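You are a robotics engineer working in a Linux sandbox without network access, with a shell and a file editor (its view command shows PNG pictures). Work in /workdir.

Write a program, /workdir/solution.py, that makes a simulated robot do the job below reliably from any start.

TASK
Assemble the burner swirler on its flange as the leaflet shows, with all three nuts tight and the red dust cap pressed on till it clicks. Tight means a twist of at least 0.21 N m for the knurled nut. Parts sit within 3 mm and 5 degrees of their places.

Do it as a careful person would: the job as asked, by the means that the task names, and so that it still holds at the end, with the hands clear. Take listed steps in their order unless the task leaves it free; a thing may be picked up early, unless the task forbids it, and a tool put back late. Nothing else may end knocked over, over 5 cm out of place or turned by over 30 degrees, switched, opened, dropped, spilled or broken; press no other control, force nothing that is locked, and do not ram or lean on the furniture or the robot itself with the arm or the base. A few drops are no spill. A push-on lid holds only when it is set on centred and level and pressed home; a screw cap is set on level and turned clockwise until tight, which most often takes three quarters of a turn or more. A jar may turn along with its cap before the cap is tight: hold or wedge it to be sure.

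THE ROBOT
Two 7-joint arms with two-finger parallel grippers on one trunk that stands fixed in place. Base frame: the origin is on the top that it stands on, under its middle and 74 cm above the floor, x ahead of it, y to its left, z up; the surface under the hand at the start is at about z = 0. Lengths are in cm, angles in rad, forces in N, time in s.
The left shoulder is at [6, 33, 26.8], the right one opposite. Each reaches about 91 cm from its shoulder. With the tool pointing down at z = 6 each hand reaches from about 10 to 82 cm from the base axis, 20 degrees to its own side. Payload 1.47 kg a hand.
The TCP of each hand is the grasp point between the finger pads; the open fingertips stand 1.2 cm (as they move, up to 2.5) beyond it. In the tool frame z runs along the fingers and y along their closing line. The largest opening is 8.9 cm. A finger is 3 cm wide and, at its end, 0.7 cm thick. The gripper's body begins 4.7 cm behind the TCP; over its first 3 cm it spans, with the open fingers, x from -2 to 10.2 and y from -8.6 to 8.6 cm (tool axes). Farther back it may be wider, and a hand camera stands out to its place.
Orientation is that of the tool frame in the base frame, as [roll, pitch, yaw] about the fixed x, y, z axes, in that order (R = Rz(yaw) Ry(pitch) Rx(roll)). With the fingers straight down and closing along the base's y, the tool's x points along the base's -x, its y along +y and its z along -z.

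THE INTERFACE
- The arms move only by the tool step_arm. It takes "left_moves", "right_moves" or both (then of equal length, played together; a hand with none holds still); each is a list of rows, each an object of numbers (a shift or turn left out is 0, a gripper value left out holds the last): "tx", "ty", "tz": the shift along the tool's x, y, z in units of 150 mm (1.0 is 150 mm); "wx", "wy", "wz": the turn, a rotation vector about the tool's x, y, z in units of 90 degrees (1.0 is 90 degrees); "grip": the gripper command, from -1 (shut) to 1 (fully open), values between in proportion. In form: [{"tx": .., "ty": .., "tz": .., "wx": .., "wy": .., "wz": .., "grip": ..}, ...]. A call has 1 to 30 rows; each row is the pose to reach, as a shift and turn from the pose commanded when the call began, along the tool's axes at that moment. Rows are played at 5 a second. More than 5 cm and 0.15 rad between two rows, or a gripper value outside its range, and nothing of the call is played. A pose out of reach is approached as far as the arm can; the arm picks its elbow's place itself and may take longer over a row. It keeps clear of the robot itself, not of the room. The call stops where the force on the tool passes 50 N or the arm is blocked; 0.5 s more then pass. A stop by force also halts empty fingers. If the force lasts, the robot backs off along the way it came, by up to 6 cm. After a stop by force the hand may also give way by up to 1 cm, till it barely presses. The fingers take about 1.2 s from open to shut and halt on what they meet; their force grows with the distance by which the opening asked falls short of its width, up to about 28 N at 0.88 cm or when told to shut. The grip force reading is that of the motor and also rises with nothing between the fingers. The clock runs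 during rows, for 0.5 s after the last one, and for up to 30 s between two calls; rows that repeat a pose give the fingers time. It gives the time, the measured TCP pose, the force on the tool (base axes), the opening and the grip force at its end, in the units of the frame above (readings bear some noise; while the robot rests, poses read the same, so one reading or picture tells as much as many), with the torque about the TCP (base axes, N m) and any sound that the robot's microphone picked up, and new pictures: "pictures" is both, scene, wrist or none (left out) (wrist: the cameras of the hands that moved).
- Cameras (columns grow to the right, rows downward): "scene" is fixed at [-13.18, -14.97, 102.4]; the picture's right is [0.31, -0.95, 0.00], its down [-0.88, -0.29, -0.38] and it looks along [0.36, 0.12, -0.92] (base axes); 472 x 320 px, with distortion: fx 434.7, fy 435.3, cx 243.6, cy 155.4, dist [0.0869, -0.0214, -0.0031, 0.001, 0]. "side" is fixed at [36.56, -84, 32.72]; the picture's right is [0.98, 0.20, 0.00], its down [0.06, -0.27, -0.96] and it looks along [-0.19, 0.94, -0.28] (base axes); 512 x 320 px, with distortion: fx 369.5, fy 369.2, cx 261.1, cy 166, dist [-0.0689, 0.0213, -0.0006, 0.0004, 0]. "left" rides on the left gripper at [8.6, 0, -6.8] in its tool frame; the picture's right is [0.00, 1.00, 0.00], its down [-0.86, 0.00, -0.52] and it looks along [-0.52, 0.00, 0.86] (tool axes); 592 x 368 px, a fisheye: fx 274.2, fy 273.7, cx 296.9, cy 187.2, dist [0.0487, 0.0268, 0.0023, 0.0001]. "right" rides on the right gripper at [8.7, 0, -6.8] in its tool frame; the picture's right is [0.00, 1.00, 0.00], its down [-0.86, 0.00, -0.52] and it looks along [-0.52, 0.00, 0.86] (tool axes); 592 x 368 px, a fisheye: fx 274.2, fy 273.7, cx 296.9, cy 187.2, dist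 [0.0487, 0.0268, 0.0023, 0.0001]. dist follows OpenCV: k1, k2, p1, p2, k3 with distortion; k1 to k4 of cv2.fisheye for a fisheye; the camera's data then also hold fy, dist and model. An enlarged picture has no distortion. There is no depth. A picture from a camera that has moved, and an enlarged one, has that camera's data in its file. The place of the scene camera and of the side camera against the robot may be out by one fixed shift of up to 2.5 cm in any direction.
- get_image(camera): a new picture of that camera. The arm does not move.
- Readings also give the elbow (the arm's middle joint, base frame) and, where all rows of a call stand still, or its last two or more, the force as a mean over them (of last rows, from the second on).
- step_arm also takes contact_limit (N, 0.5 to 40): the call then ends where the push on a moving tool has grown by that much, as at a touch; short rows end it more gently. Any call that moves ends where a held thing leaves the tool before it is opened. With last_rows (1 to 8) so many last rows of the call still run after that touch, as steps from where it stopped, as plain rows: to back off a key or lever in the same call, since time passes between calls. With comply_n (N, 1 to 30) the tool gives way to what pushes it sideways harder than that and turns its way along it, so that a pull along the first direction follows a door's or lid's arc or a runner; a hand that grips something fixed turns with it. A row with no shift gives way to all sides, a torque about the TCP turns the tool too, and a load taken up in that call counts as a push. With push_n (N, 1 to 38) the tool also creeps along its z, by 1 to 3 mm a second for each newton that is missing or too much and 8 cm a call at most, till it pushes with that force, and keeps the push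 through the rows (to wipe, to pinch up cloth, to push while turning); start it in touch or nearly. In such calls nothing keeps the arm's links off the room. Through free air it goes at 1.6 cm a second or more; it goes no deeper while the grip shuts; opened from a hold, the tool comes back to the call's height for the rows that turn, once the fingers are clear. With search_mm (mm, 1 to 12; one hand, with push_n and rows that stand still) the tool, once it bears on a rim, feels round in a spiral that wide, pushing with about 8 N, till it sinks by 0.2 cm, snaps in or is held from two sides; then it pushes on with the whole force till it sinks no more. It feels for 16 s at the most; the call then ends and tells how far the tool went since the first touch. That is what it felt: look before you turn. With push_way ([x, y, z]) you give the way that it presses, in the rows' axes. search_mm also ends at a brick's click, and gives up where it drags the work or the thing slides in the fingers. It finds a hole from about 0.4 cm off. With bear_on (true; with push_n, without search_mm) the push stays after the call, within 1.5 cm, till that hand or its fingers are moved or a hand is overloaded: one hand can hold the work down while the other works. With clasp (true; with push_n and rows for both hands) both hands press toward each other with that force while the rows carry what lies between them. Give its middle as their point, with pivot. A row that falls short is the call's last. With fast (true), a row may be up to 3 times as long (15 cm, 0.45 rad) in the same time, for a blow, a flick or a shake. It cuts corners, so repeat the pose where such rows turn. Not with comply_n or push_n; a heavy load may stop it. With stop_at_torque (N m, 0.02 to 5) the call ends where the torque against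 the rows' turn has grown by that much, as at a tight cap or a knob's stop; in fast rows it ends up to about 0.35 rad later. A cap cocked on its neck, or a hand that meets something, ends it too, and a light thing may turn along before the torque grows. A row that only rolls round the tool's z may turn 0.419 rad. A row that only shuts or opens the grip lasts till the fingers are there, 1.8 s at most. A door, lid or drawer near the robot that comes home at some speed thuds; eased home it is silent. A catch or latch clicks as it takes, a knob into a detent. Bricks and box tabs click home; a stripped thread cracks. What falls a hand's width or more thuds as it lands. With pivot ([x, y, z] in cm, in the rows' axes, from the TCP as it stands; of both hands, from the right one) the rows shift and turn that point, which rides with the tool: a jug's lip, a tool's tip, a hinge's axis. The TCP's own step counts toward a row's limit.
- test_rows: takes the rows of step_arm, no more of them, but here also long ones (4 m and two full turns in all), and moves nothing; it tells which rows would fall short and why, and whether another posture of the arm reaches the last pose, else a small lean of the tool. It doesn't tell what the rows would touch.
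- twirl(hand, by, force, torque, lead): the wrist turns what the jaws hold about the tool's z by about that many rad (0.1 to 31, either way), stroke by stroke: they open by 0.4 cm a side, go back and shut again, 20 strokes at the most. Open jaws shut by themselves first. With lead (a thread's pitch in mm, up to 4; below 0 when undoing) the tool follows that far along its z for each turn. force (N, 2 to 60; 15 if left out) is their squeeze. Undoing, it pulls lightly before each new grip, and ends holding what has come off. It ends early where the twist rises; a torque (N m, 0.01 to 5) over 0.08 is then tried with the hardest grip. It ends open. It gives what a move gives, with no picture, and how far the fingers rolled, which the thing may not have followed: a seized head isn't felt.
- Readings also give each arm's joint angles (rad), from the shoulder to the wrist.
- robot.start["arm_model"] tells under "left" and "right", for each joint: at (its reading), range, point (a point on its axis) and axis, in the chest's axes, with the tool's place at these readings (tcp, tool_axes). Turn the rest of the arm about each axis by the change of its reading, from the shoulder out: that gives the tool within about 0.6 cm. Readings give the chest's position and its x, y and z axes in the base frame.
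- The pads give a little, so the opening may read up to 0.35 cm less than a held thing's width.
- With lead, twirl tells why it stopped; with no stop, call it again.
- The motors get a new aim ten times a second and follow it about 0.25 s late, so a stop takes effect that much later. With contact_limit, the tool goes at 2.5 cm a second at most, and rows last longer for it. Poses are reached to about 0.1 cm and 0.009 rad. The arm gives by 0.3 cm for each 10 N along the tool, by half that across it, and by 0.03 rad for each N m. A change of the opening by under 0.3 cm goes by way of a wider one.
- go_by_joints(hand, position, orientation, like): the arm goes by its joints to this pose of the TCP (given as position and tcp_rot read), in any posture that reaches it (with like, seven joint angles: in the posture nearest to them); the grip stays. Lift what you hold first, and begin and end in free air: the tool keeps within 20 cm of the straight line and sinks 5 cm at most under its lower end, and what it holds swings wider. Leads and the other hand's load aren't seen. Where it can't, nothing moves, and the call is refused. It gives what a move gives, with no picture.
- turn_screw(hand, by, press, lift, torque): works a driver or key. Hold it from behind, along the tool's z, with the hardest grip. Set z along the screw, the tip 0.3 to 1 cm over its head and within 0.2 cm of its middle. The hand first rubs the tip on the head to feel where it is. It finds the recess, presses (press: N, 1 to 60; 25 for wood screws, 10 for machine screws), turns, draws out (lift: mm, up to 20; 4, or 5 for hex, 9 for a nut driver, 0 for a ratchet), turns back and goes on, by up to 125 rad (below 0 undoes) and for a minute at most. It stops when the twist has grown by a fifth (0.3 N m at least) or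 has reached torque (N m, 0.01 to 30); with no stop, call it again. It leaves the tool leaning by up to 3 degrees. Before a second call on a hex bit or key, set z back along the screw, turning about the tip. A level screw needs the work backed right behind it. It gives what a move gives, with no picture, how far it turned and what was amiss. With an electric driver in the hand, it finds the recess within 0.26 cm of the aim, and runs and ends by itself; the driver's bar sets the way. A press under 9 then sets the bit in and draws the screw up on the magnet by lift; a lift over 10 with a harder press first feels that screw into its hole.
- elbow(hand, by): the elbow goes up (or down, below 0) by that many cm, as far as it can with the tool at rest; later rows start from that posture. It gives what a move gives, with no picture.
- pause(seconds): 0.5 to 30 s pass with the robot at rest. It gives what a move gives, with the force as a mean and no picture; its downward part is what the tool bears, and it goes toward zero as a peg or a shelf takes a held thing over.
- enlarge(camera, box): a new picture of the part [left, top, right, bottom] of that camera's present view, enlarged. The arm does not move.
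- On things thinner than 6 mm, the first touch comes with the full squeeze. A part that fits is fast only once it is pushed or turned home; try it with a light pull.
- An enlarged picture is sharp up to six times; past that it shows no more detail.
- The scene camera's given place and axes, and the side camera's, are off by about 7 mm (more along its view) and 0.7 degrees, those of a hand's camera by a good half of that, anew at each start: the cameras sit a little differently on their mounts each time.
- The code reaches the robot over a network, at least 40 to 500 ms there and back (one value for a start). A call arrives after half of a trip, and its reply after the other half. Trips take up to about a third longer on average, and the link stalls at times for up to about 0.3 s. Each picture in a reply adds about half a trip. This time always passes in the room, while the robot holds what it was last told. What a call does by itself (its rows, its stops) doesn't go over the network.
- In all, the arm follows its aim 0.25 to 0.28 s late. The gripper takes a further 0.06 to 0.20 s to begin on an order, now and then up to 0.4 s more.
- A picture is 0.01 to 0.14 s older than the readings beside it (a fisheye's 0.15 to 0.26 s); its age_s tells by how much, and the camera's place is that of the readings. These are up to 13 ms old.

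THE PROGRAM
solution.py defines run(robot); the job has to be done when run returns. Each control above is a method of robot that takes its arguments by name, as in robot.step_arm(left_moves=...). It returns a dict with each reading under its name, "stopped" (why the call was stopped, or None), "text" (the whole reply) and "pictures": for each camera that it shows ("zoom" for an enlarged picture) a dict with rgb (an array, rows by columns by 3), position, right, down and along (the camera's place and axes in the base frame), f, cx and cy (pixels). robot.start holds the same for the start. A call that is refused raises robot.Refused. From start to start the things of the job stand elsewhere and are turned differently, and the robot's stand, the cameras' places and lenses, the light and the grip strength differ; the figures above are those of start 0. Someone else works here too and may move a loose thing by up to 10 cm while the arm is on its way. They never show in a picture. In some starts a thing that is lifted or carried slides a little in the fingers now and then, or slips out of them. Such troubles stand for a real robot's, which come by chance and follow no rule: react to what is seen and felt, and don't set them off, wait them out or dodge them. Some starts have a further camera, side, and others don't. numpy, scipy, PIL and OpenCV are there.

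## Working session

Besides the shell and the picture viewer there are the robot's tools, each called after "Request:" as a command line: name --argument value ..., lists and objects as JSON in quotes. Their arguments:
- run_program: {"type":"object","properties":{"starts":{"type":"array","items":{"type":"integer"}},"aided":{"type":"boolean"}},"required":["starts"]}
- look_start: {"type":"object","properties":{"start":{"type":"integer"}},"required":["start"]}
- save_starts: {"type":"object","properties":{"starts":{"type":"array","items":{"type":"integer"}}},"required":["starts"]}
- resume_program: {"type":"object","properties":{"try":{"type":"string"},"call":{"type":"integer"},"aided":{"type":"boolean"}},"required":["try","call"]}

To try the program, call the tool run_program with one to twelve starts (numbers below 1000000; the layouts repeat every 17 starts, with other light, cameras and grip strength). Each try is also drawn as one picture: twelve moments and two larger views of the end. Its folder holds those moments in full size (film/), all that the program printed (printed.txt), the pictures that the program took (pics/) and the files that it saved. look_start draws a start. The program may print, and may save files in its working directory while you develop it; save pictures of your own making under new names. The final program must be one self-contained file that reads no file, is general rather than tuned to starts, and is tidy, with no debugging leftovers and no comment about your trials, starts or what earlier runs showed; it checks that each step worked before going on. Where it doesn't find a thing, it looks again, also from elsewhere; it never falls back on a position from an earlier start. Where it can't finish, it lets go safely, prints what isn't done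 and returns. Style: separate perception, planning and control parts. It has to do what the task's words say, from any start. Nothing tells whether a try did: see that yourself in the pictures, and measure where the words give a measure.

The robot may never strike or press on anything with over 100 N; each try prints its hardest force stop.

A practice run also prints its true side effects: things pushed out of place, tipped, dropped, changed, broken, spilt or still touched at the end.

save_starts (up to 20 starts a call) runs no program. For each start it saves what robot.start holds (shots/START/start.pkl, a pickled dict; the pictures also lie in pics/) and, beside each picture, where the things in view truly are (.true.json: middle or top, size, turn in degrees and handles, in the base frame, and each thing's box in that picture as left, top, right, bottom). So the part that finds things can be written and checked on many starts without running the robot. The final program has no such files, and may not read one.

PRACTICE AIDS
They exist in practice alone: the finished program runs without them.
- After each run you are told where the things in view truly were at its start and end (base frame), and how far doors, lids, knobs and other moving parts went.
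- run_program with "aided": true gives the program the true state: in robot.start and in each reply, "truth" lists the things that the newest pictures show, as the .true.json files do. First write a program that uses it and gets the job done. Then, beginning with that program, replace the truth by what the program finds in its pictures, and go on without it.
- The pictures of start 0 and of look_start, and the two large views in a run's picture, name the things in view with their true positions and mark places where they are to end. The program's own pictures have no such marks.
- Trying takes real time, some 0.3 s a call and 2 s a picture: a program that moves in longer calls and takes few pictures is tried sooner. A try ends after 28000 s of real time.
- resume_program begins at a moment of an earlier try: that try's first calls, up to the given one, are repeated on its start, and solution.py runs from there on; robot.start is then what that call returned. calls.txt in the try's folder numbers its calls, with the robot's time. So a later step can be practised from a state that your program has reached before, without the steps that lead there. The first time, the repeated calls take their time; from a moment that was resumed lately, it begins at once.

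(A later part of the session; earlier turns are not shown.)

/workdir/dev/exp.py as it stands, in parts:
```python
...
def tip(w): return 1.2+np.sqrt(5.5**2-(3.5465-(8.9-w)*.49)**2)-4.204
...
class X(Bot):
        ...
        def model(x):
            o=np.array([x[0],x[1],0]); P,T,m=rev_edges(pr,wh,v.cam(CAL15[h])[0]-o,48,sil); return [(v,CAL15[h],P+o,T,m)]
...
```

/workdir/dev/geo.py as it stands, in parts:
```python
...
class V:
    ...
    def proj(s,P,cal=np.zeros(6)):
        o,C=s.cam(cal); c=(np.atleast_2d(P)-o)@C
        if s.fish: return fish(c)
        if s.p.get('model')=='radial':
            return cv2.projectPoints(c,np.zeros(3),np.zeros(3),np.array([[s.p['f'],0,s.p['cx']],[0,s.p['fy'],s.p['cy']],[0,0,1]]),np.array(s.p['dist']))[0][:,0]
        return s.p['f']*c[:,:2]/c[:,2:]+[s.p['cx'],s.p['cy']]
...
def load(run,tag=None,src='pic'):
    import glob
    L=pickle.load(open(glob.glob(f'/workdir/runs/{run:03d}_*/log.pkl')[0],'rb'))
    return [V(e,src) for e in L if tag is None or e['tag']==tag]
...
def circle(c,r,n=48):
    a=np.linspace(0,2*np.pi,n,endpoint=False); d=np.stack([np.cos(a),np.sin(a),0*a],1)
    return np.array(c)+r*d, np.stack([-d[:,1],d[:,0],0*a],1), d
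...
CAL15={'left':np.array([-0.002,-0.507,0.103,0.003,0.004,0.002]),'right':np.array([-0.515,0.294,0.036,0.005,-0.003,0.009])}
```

View /workdir/tmp/a.png

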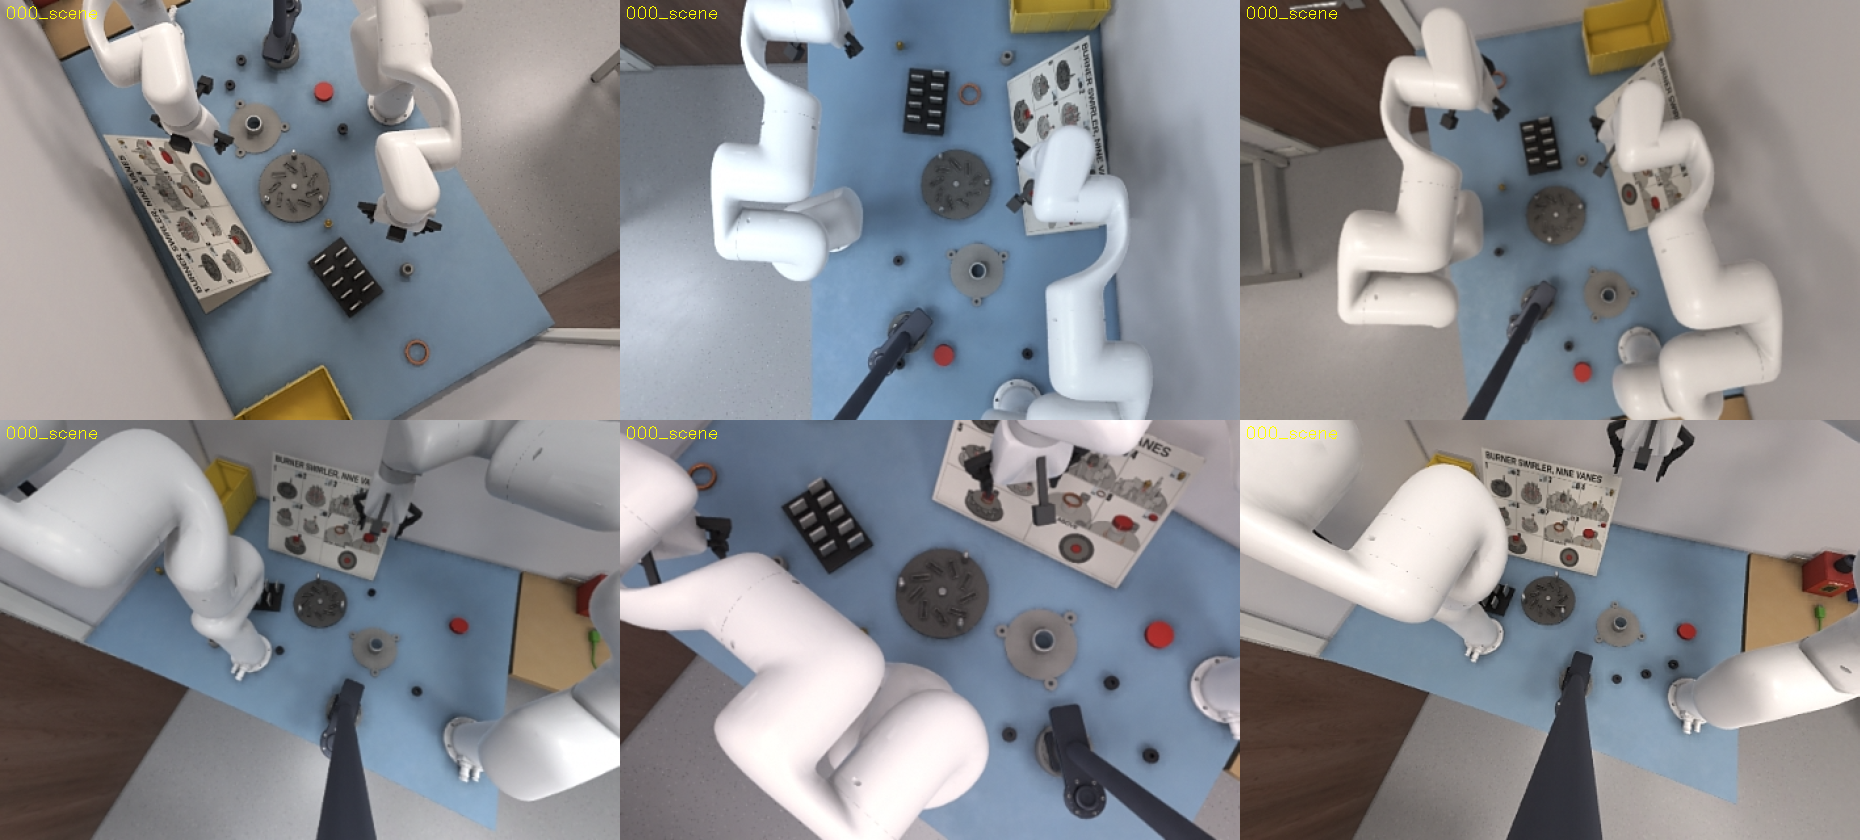

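```bash
mkdir -p /workdir/src; cd /workdir; cat > src/00_head.py <<'EOF'
"""Assembles the burner swirler on its flange.

Lengths are in cm, angles in rad, poses are 4x4 matrices in the base frame.
The parts of the file: geometry, models, perception, planning, control, the job.
"""
from dataclasses import dataclass, field

import cv2
import numpy as np
from scipy import ndimage
from scipy.spatial.transform import Rotation

HANDS = ("left", "right")
PI = np.pi
UP = np.array([0.0, 0.0, 1.0])


class Failed(Exception):
    """A step did not work; the message says what was seen or felt."""


# ======================================================================
# Geometry
# ======================================================================

def wrap(angle):
    return (angle + PI) % (2 * PI) - PI


def unit(v):
    return v / (np.linalg.norm(v, axis=-1, keepdims=True) + 1e-12)


def about(axis, angle):
    """Rotation matrices about axis 0, 1 or 2, for one angle or an array of them."""
    angle = np.asarray(angle, float)
    i, j = (axis + 1) % 3, (axis + 2) % 3
    R = np.zeros(angle.shape + (3, 3))
    R[..., axis, axis] = 1
    R[..., i, i] = R[..., j, j] = np.cos(angle)
    R[..., j, i] = np.sin(angle)
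    R[..., i, j] = -np.sin(angle)
    return R


def pose(position=(0, 0, 0), rotation=None):
    T = np.eye(4)
    T[:3, 3] = position
    if rotation is not None:
        T[:3, :3] = rotation
    return T


def standing(x, y, z=0.0, yaw=0.0):
    return pose((x, y, z), about(2, yaw))


def twist(v):
    """The pose for a shift v[:3] and a rotation vector v[3:]."""
    return pose(v[:3], cv2.Rodrigues(np.array(v[3:6], float))[0])


def inverse(T):
    return pose(-T[:3, :3].T @ T[:3, 3], T[:3, :3].T)


def apply(T, points):
    return np.asarray(points, float) @ T[:3, :3].T + T[:3, 3]


def moved(T, shift):
    return pose(T[:3, 3] + shift, T[:3, :3])


def raised(T, height):
    return moved(T, height * UP)


def yaw_of(T):
    return np.arctan2(T[1, 0], T[0, 0])


def lean_of(T):
    """The angle between a pose's z axis and the vertical."""
    return np.arccos(np.clip(T[2, 2], -1, 1))


def apart(A, B):
    """The level distance between two poses."""
    return np.linalg.norm(A[:2, 3] - B[:2, 3])


def polar(radius, angle, z=0.0):
    angle = np.asarray(angle, float)
    return np.stack([radius * np.cos(angle), radius * np.sin(angle), z + 0 * angle], -1)


def pointing_down(heading, tilt=0.0):
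    """Tool axes with the camera's side toward heading; a tilt above 0 lifts that side."""
    return about(2, heading) @ np.diag([1.0, -1.0, -1.0]) @ about(1, tilt)
EOF
cat > tmp/k.py <<'EOF'
class Arm:
    """Kinematics of one arm, and the balls that cover its links."""

    UPPER = np.array([5.25, 0, 29.3])
    FORE = np.array([7.75, 0, -34.25])
    WRIST = np.array([7.6, 0, -24.68])
    FLIP = np.diag([1.0, -1.0, -1.0])
    # link (2, 3, 4, 5, 6), middle in the link's frame, radius
    BALLS = [
        (2, (0, 0, 0), 5.6), (2, (0, 6.8, 0), 5.2), (2, (0, 7.0, 6), 4.6), (2, (0, 4.0, 11), 5.2),
        (2, (0, 0, 14.5), 5.0), (3, (0, 0, 20), 4.9), (3, (2.5, 0, 25), 5.2), (3, (5.25, 0, 29.3), 5.3),
        (3, (5.25, -4, 29.3), 5.0),
        (4, (0, -6.3, 0), 4.8), (4, (4.0, -6.0, -5), 4.6), (4, (7.75, -3.5, -10), 4.8), (4, (7.75, 0, -14), 4.6),
        (5, (0, 0, 16), 4.3), (5, (0, 3.5, 11.5), 4.0), (5, (0, 6.5, 6), 3.6), (5, (0, 5.5, 0), 4.4),
        (6, (0, 0, 0), 5.2), (6, (4, 0, 0), 4.8), (6, (7.6, 0, 0.5), 4.6), (6, (7.6, 0, -4), 4.4),
        (6, (7.6, 0, -8), 4.4), (6, (7.6, 0, -12), 4.4),
    ]

    def __init__(self, model, chest):
        self.shoulder = np.array(chest, float) + model["point"][0]
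        self.signs = np.array([np.sign(model["axis"][0][2]), 1] * 4)[:7]
        self.limits = np.array(model["range"]) + [0.1, -0.1]
        self.radii = np.array([ball[2] for ball in self.BALLS])

    def frames(self, q):
        """The axes and the origin of links 2 to 7 for joint angles of shape (n, 7)."""
        q = np.atleast_2d(q) * self.signs
        R2 = about(2, q[:, 0]) @ about(1, q[:, 1])
        R3 = R2 @ about(2, q[:, 2])
        R4 = R3 @ about(1, q[:, 3] - PI)
        R5 = R4 @ about(2, -q[:, 4])
        R6 = R5 @ about(1, q[:, 5])
        shoulder = np.tile(self.shoulder, (len(q), 1))
        elbow = shoulder + R3 @ self.UPPER
        wrist = elbow + R4 @ self.FORE
        tool = R6 @ about(2, -q[:, 6]) @ self.FLIP
        return {2: (R2, shoulder), 3: (R3, shoulder), 4: (R4, elbow), 5: (R5, wrist),
                6: (R6, wrist), 7: (tool, wrist + R6 @ self.WRIST)}

    def tool(self, q):
        R, p = self.frames(q)[7]
        return pose(p[0], R[0])

    def balls(self, frames):
        return np.stack([frames[link][1] + frames[link][0] @ np.array(middle, float)
                         for link, middle, _ in self.BALLS], 1)

    def postures(self, T, rolls):
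        """All elbow-up joint angles that reach T with the last joint at one of rolls."""
        rolls = np.asarray(rolls, float) * self.signs[6]
        R6 = T[:3, :3] @ self.FLIP @ about(2, rolls)
        reach = T[:3, 3] - R6 @ self.WRIST - self.shoulder
        a, b = np.linalg.norm(self.UPPER), np.linalg.norm(self.FORE)
        with np.errstate(invalid="ignore", divide="ignore"):
            bend = np.arccos(((reach ** 2).sum(1) - a * a - b * b) / (2 * a * b))
            knee = bend + np.arctan2(*self.UPPER[::2]) - np.arctan2(*self.FORE[::2])
            flat = self.UPPER + about(1, knee) @ self.FORE
            slope = np.arctan2(flat[:, 0], flat[:, 2])[:, None]
            e1, hinge = unit(reach), R6[:, :, 1]
            along = (hinge * e1).sum(1, keepdims=True)
            across = hinge - along * e1
            c = -along / np.tan(knee[:, None] - slope) / np.linalg.norm(across, axis=1, keepdims=True)
            side = np.cross(e1, unit(across)) * np.sqrt(1 - c * c)
            e2 = c * unit(across) - side * np.sign(side[:, 2:])
            x3 = np.sin(slope) * e1 + np.cos(slope) * e2
            z3 = np.cos(slope) * e1 - np.sin(slope) * e2
            R3 = np.stack([x3, np.cross(z3, x3), z3], -1)
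            M = (R3 @ about(1, knee)).transpose(0, 2, 1) @ R6
            outer = [knee + PI, np.arctan2(M[:, 0, 1], M[:, 1, 1]), np.arctan2(-M[:, 2, 0], M[:, 2, 2]), rolls]
            q = np.vstack([np.stack([np.arctan2(s * z3[:, 1], s * z3[:, 0]), s * np.arccos(z3[:, 2]),
                                     np.arctan2(s * R3[:, 2, 1], -s * R3[:, 2, 0])] + outer, 1)
                           for s in (1, -1)]) * self.signs
            return q[((q > self.limits[:, 0]) & (q < self.limits[:, 1])).all(1)]
EOF
cat > tmp/t.py <<'EOF'
import pickle,sys
exec(open('/workdir/src/00_head.py').read()); exec(open('/workdir/tmp/k.py').read())
np.set_printoptions(precision=3,suppress=True,linewidth=160)
ims=[]
for n,cam in ((1,'scene'),(6,'scene'),(11,'scene'),(0,'side'),(1,'side'),(16,'scene')):
    s=pickle.load(open(f'/workdir/shots/{n}/start.pkl','rb')); p=s['pictures'][cam]
    k=620/p['rgb'].shape[1]; im=cv2.resize(p['rgb'][:,:,::-1],None,fx=k,fy=k,interpolation=cv2.INTER_CUBIC)
    for h in HANDS:
        a=Arm(s['arm_model'][h],s['chest position']); q=np.array(s[h+'_joint angles']); T=a.tool(q)
        Q=a.postures(T,[q[6]]); print(n,h,T[:3,3]-s[h+'_position'],np.abs(Q-q).max(1))
        B=a.balls(a.frames(q))[0]; c=(B-p['position'])@np.stack([p['right'],p['down'],p['along']],1)
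        uv=cv2.projectPoints(c,np.zeros(3),np.zeros(3),np.array([[p['f'],0,p['cx']],[0,p['fy'],p['cy']],[0,0,1]]),np.array(p['dist']))[0][:,0]
        for u,r,z in zip(uv,a.radii,c[:,2]):
            if z>5 and abs(u).max()<3000: cv2.circle(im,(int(u[0]*k),int(u[1]*k)),int(r*p['f']/z*k),(0,0,255),1,cv2.LINE_AA)
    o=np.zeros((430,620,3),np.uint8); o[:im.shape[0]]=im[:430]; ims.append(o)
cv2.imwrite('/workdir/tmp/a.png',np.vstack([np.hstack(ims[:3]),np.hstack(ims[3:])]))
EOF
python3 tmp/t.py
```

```text
1 left [-0.023  0.002  0.033] [3.142 0.   ]
1 right [-0.053 -0.01   0.002] [0.]
6 left [ 0.017 -0.022 -0.03 ] [3.142 0.   ]
6 right [ 0.037 -0.001 -0.031] [0.]
11 left [ 0.015 -0.006  0.009] [3.142 0.   ]
11 right [ 0.012 -0.012  0.026] [0.]
0 left [-0.049 -0.042  0.043] [3.142 0.   ]
0 right [-0.032  0.019 -0.021] [3.142 0.   ]
1 left [-0.023  0.002  0.033] [3.142 0.   ]
1 right [-0.053 -0.01   0.002] [0.]
16 left [ 0.026 -0.02   0.071] [3.142 0.   ]
16 right [ 0.01  -0.006  0.059] [0.]
```

View /workdir/tmp/a.png

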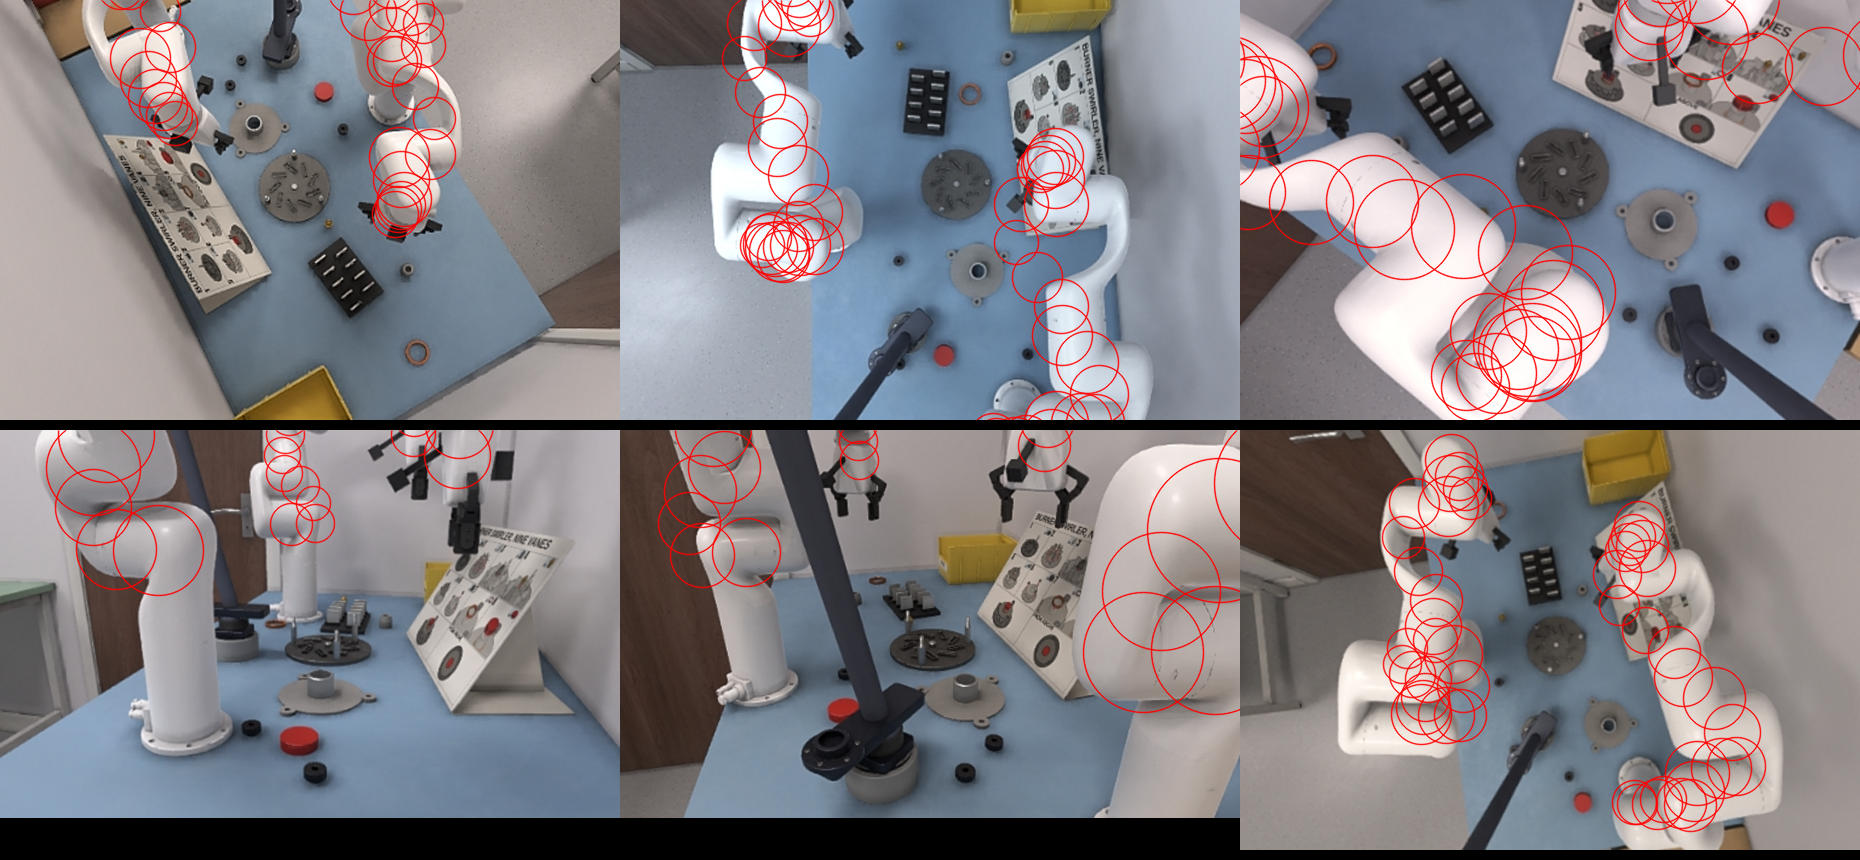

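```bash
cd /workdir; python3 - <<'EOF'
s=open('tmp/k.py').read()
s=s.replace("(5, (0, 3.5, 11.5), 4.0), (5, (0, 6.5, 6), 3.6), (5, (0, 5.5, 0), 4.4)","(5, (0, -3.5, 11.5), 4.0), (5, (0, -6.5, 6), 3.6), (5, (0, -5.5, 0), 4.4)")
s=s.replace("frames[link][0] @ np.array(middle, float)","frames[link][0] @ (np.array(middle) * [1, self.signs[0], 1])")
open('tmp/k.py','w').write(s)
EOF
cat > tmp/t.py <<'EOF'
import pickle,sys
exec(open('/workdir/src/00_head.py').read()); exec(open('/workdir/tmp/k.py').read())
np.set_printoptions(precision=3,suppress=True,linewidth=160)
ims=[]
sides=[n for n in range(17) if 'side' in pickle.load(open(f'/workdir/shots/{n}/start.pkl','rb'))['pictures']]; print(sides)
def pr(p,B):
    c=(B-p['position'])@np.stack([p['right'],p['down'],p['along']],1)
    return cv2.projectPoints(c,np.zeros(3),np.zeros(3),np.array([[p['f'],0,p['cx']],[0,p['fy'],p['cy']],[0,0,1]]),np.array(p['dist']))[0][:,0],c[:,2]
for n,cam in [(1,'scene'),(6,'scene'),(11,'scene')]+[(n,'side') for n in sides[:6]]:
    s=pickle.load(open(f'/workdir/shots/{n}/start.pkl','rb')); p=s['pictures'][cam]
    k=620/p['rgb'].shape[1]; im=cv2.resize(p['rgb'][:,:,::-1],None,fx=k,fy=k,interpolation=cv2.INTER_CUBIC)
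    sets=[]
    for h in HANDS:
        a=Arm(s['arm_model'][h],s['chest position']); q=np.array(s[h+'_joint angles']); 
        sets.append((a.balls(a.frames(q))[0],a.radii,(0,0,255)))
        sets.append((np.array([[*a.shoulder[:2],z] for z in (4,10,16,21)]),[5.0]*4,(0,255,255)))
    z=np.arange(12,80,6.); sets.append((np.stack([1.0-(z-12)*0.25,0*z,z],1),[1.9]*len(z),(0,255,0)))
    sets.append((np.array([[0,0,3.],[-8,0,11.5],[-4,0,11.5],[4,0,11.5],[7,0,11.5]]),[4.7,3,3,2.5,2.5],(255,255,0)))
    for B,rad,col in sets:
        for u,z,r in zip(*pr(p,B),rad):
            if z>5 and abs(u).max()<3000: cv2.circle(im,(int(u[0]*k),int(u[1]*k)),int(r*p['f']/z*k),col,1,cv2.LINE_AA)
    o=np.zeros((410,620,3),np.uint8); o[:min(410,im.shape[0])]=im[:410]; ims.append(o)
ims+=[ims[0]*0]*9
cv2.imwrite('/workdir/tmp/a.png',np.vstack([np.hstack(ims[i:i+3]) for i in (0,3,6)]))
EOF
python3 tmp/t.py
```

```text
[0, 1, 2, 3, 4, 5, 6, 7, 8, 9, 10, 11, 12, 13, 14, 15, 16]
```

View /workdir/tmp/a.png

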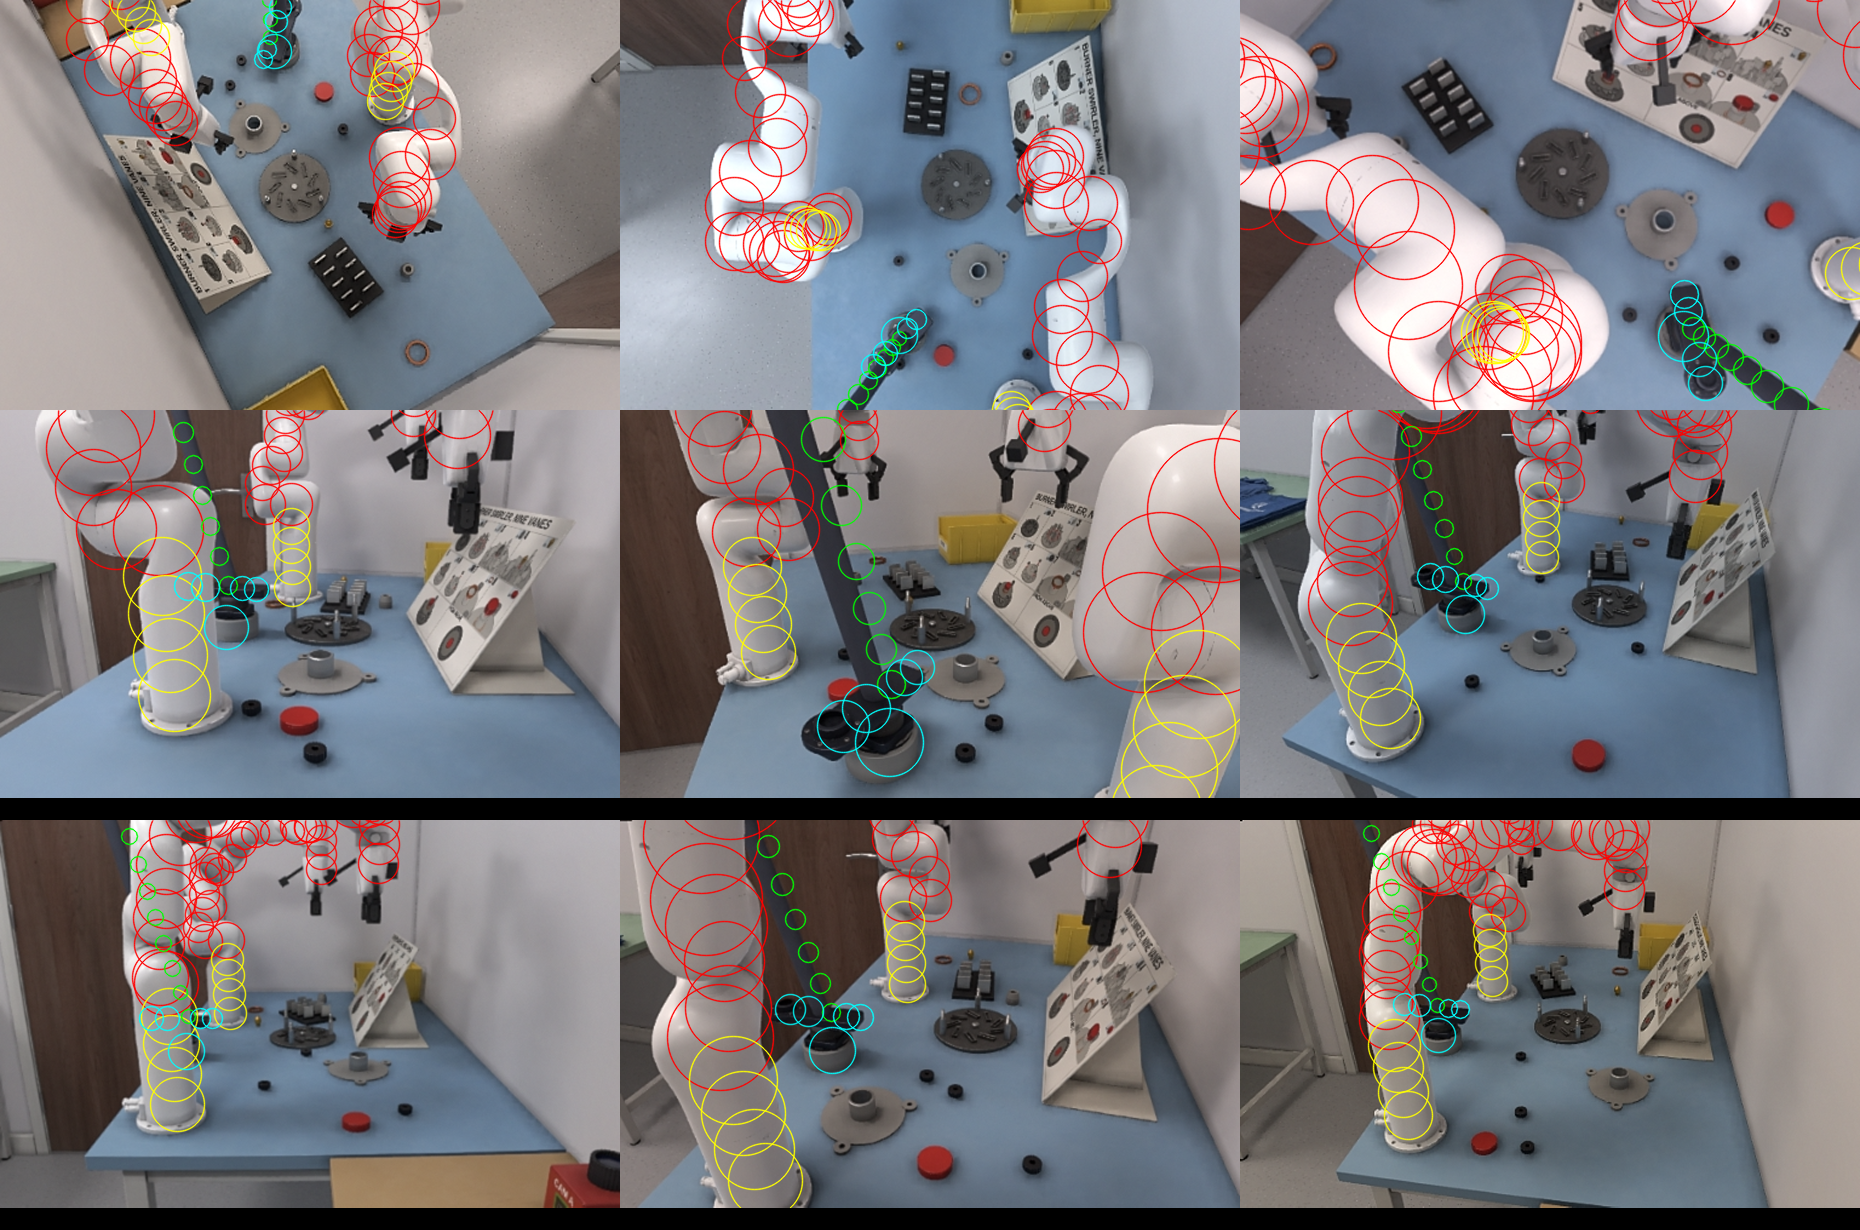

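```bash
cd /workdir; cat > tmp/t.py <<'EOF'
import sys; sys.path.insert(0,'/workdir/dev')
from exp import *
vs=load(5,'hand','tcp')+load(5,'pole','tcp')
print([(v.h,v.e['tag'],v.rgb.shape,v.e['last']['left_position'],v.e['last']['left_opening'],v.e['last']['right_position']) for v in vs])
def balls(w):
    t=tip(w); B=[]
    for s in (1,-1):
        B+=[(x,s*(w/2+.35),z,.45) for x in(-1.2,1.2) for z in(t-.35,t-2,t-3.6)]
        B+=[(0,s*(w/2+.75),z,.8) for z in (t-1.5,t-3)]
        B+=[(0,s*(w/2+1.2),t-5.3,1.8),(0,s*(.36*w+3.3),-5.6,2.0),(0,s*(.2*w+3.3),-8,2.2),(0,s*2.4,-7.4,2.7)]
    B+=[(0,0,-11,4.6),(8.6,0,-6.9,2.2),(6,0,-9.5,1.5),(-4.2,0,-10,2.2),(-4.2,0,-13,2.2)]
    return np.array(B)
ims=[]
for v in vs:
    im=np.clip(255*(v.rgb/255.)**.7,0,255).astype(np.uint8)[:,:,::-1].copy()
    if v.e['tag']=='hand':
        o='left' if v.h!='left' else 'right'; L=v.e['last']; R=Rot.from_euler('xyz',L[o+'_tcp_rot']).as_matrix()
        B=balls(L[o+'_opening']); P=B[:,:3]@R.T+L[o+'_position']; rad=B[:,3]
    else:
        z=np.arange(13,80,4.); P=np.vstack([np.stack([0-(z-12)*0.29,0*z,z],1),[[0,0,3.],[0,0,7.5],[-8,0,11.],[-4,0,11.],[3.5,0,11.],[7,0,11.]]]); rad=np.r_[[2.0]*len(z),5.2,4,3.2,2.8,2.3,2.3]
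    cal=CAL15.get(v.h,np.zeros(6)); uv=v.proj(P,cal); u2=v.proj(P+rad[:,None]*v.C[:,0],cal)
    for u,w in zip(uv,u2):
        if abs(u).max()<3000: cv2.circle(im,(int(u[0]),int(u[1])),int(np.linalg.norm(u-w)),(0,0,255),1,cv2.LINE_AA)
    o=np.zeros((592,592,3),np.uint8); o[:im.shape[0],:im.shape[1]]=im; ims.append(o)
ims+=[ims[0]*0]*6
cv2.imwrite('tmp/a.png',np.vstack([np.hstack(ims[i:i+3]) for i in (0,3)]))
EOF
python3 tmp/t.py
```

```text
[('right', 'hand', (592, 592, 3), [38.1, 22.0, 22.01], 8.87, [37.92, 0.37, 26.09]), ('right', 'hand', (592, 592, 3), [38.04, 22.06, 21.91], 8.87, [37.93, 0.37, 26.12]), ('right', 'hand', (592, 592, 3), [38.04, 22.05, 21.91], 4.49, [37.93, 0.37, 26.12]), ('right', 'hand', (592, 592, 3), [38.04, 22.05, 21.9], 2.68, [37.93, 0.37, 26.12]), ('right', 'hand', (592, 592, 3), [38.04, 22.05, 21.9], 0.35, [37.93, 0.37, 26.12]), ('right', 'hand', (368, 592, 3), [38.04, 22.05, 21.9], 0.35, [37.93, 0.37, 26.12]), ('right', 'hand', (592, 592, 3), [38.01, 22.11, 21.95], 0.35, [37.93, 0.38, 26.12]), ('right', 'pole', (592, 592, 3), [38.27, 45.13, 29.95], 0.35, [26.94, -9.78, 25.72]), ('right', 'pole', (368, 592, 3), [38.27, 45.13, 29.95], 0.35, [26.94, -9.78, 25.72]), ('right', 'pole', (368, 592, 3), [38.27, 45.13, 29.95], 0.35, [26.94, -9.78, 25.72])]
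```

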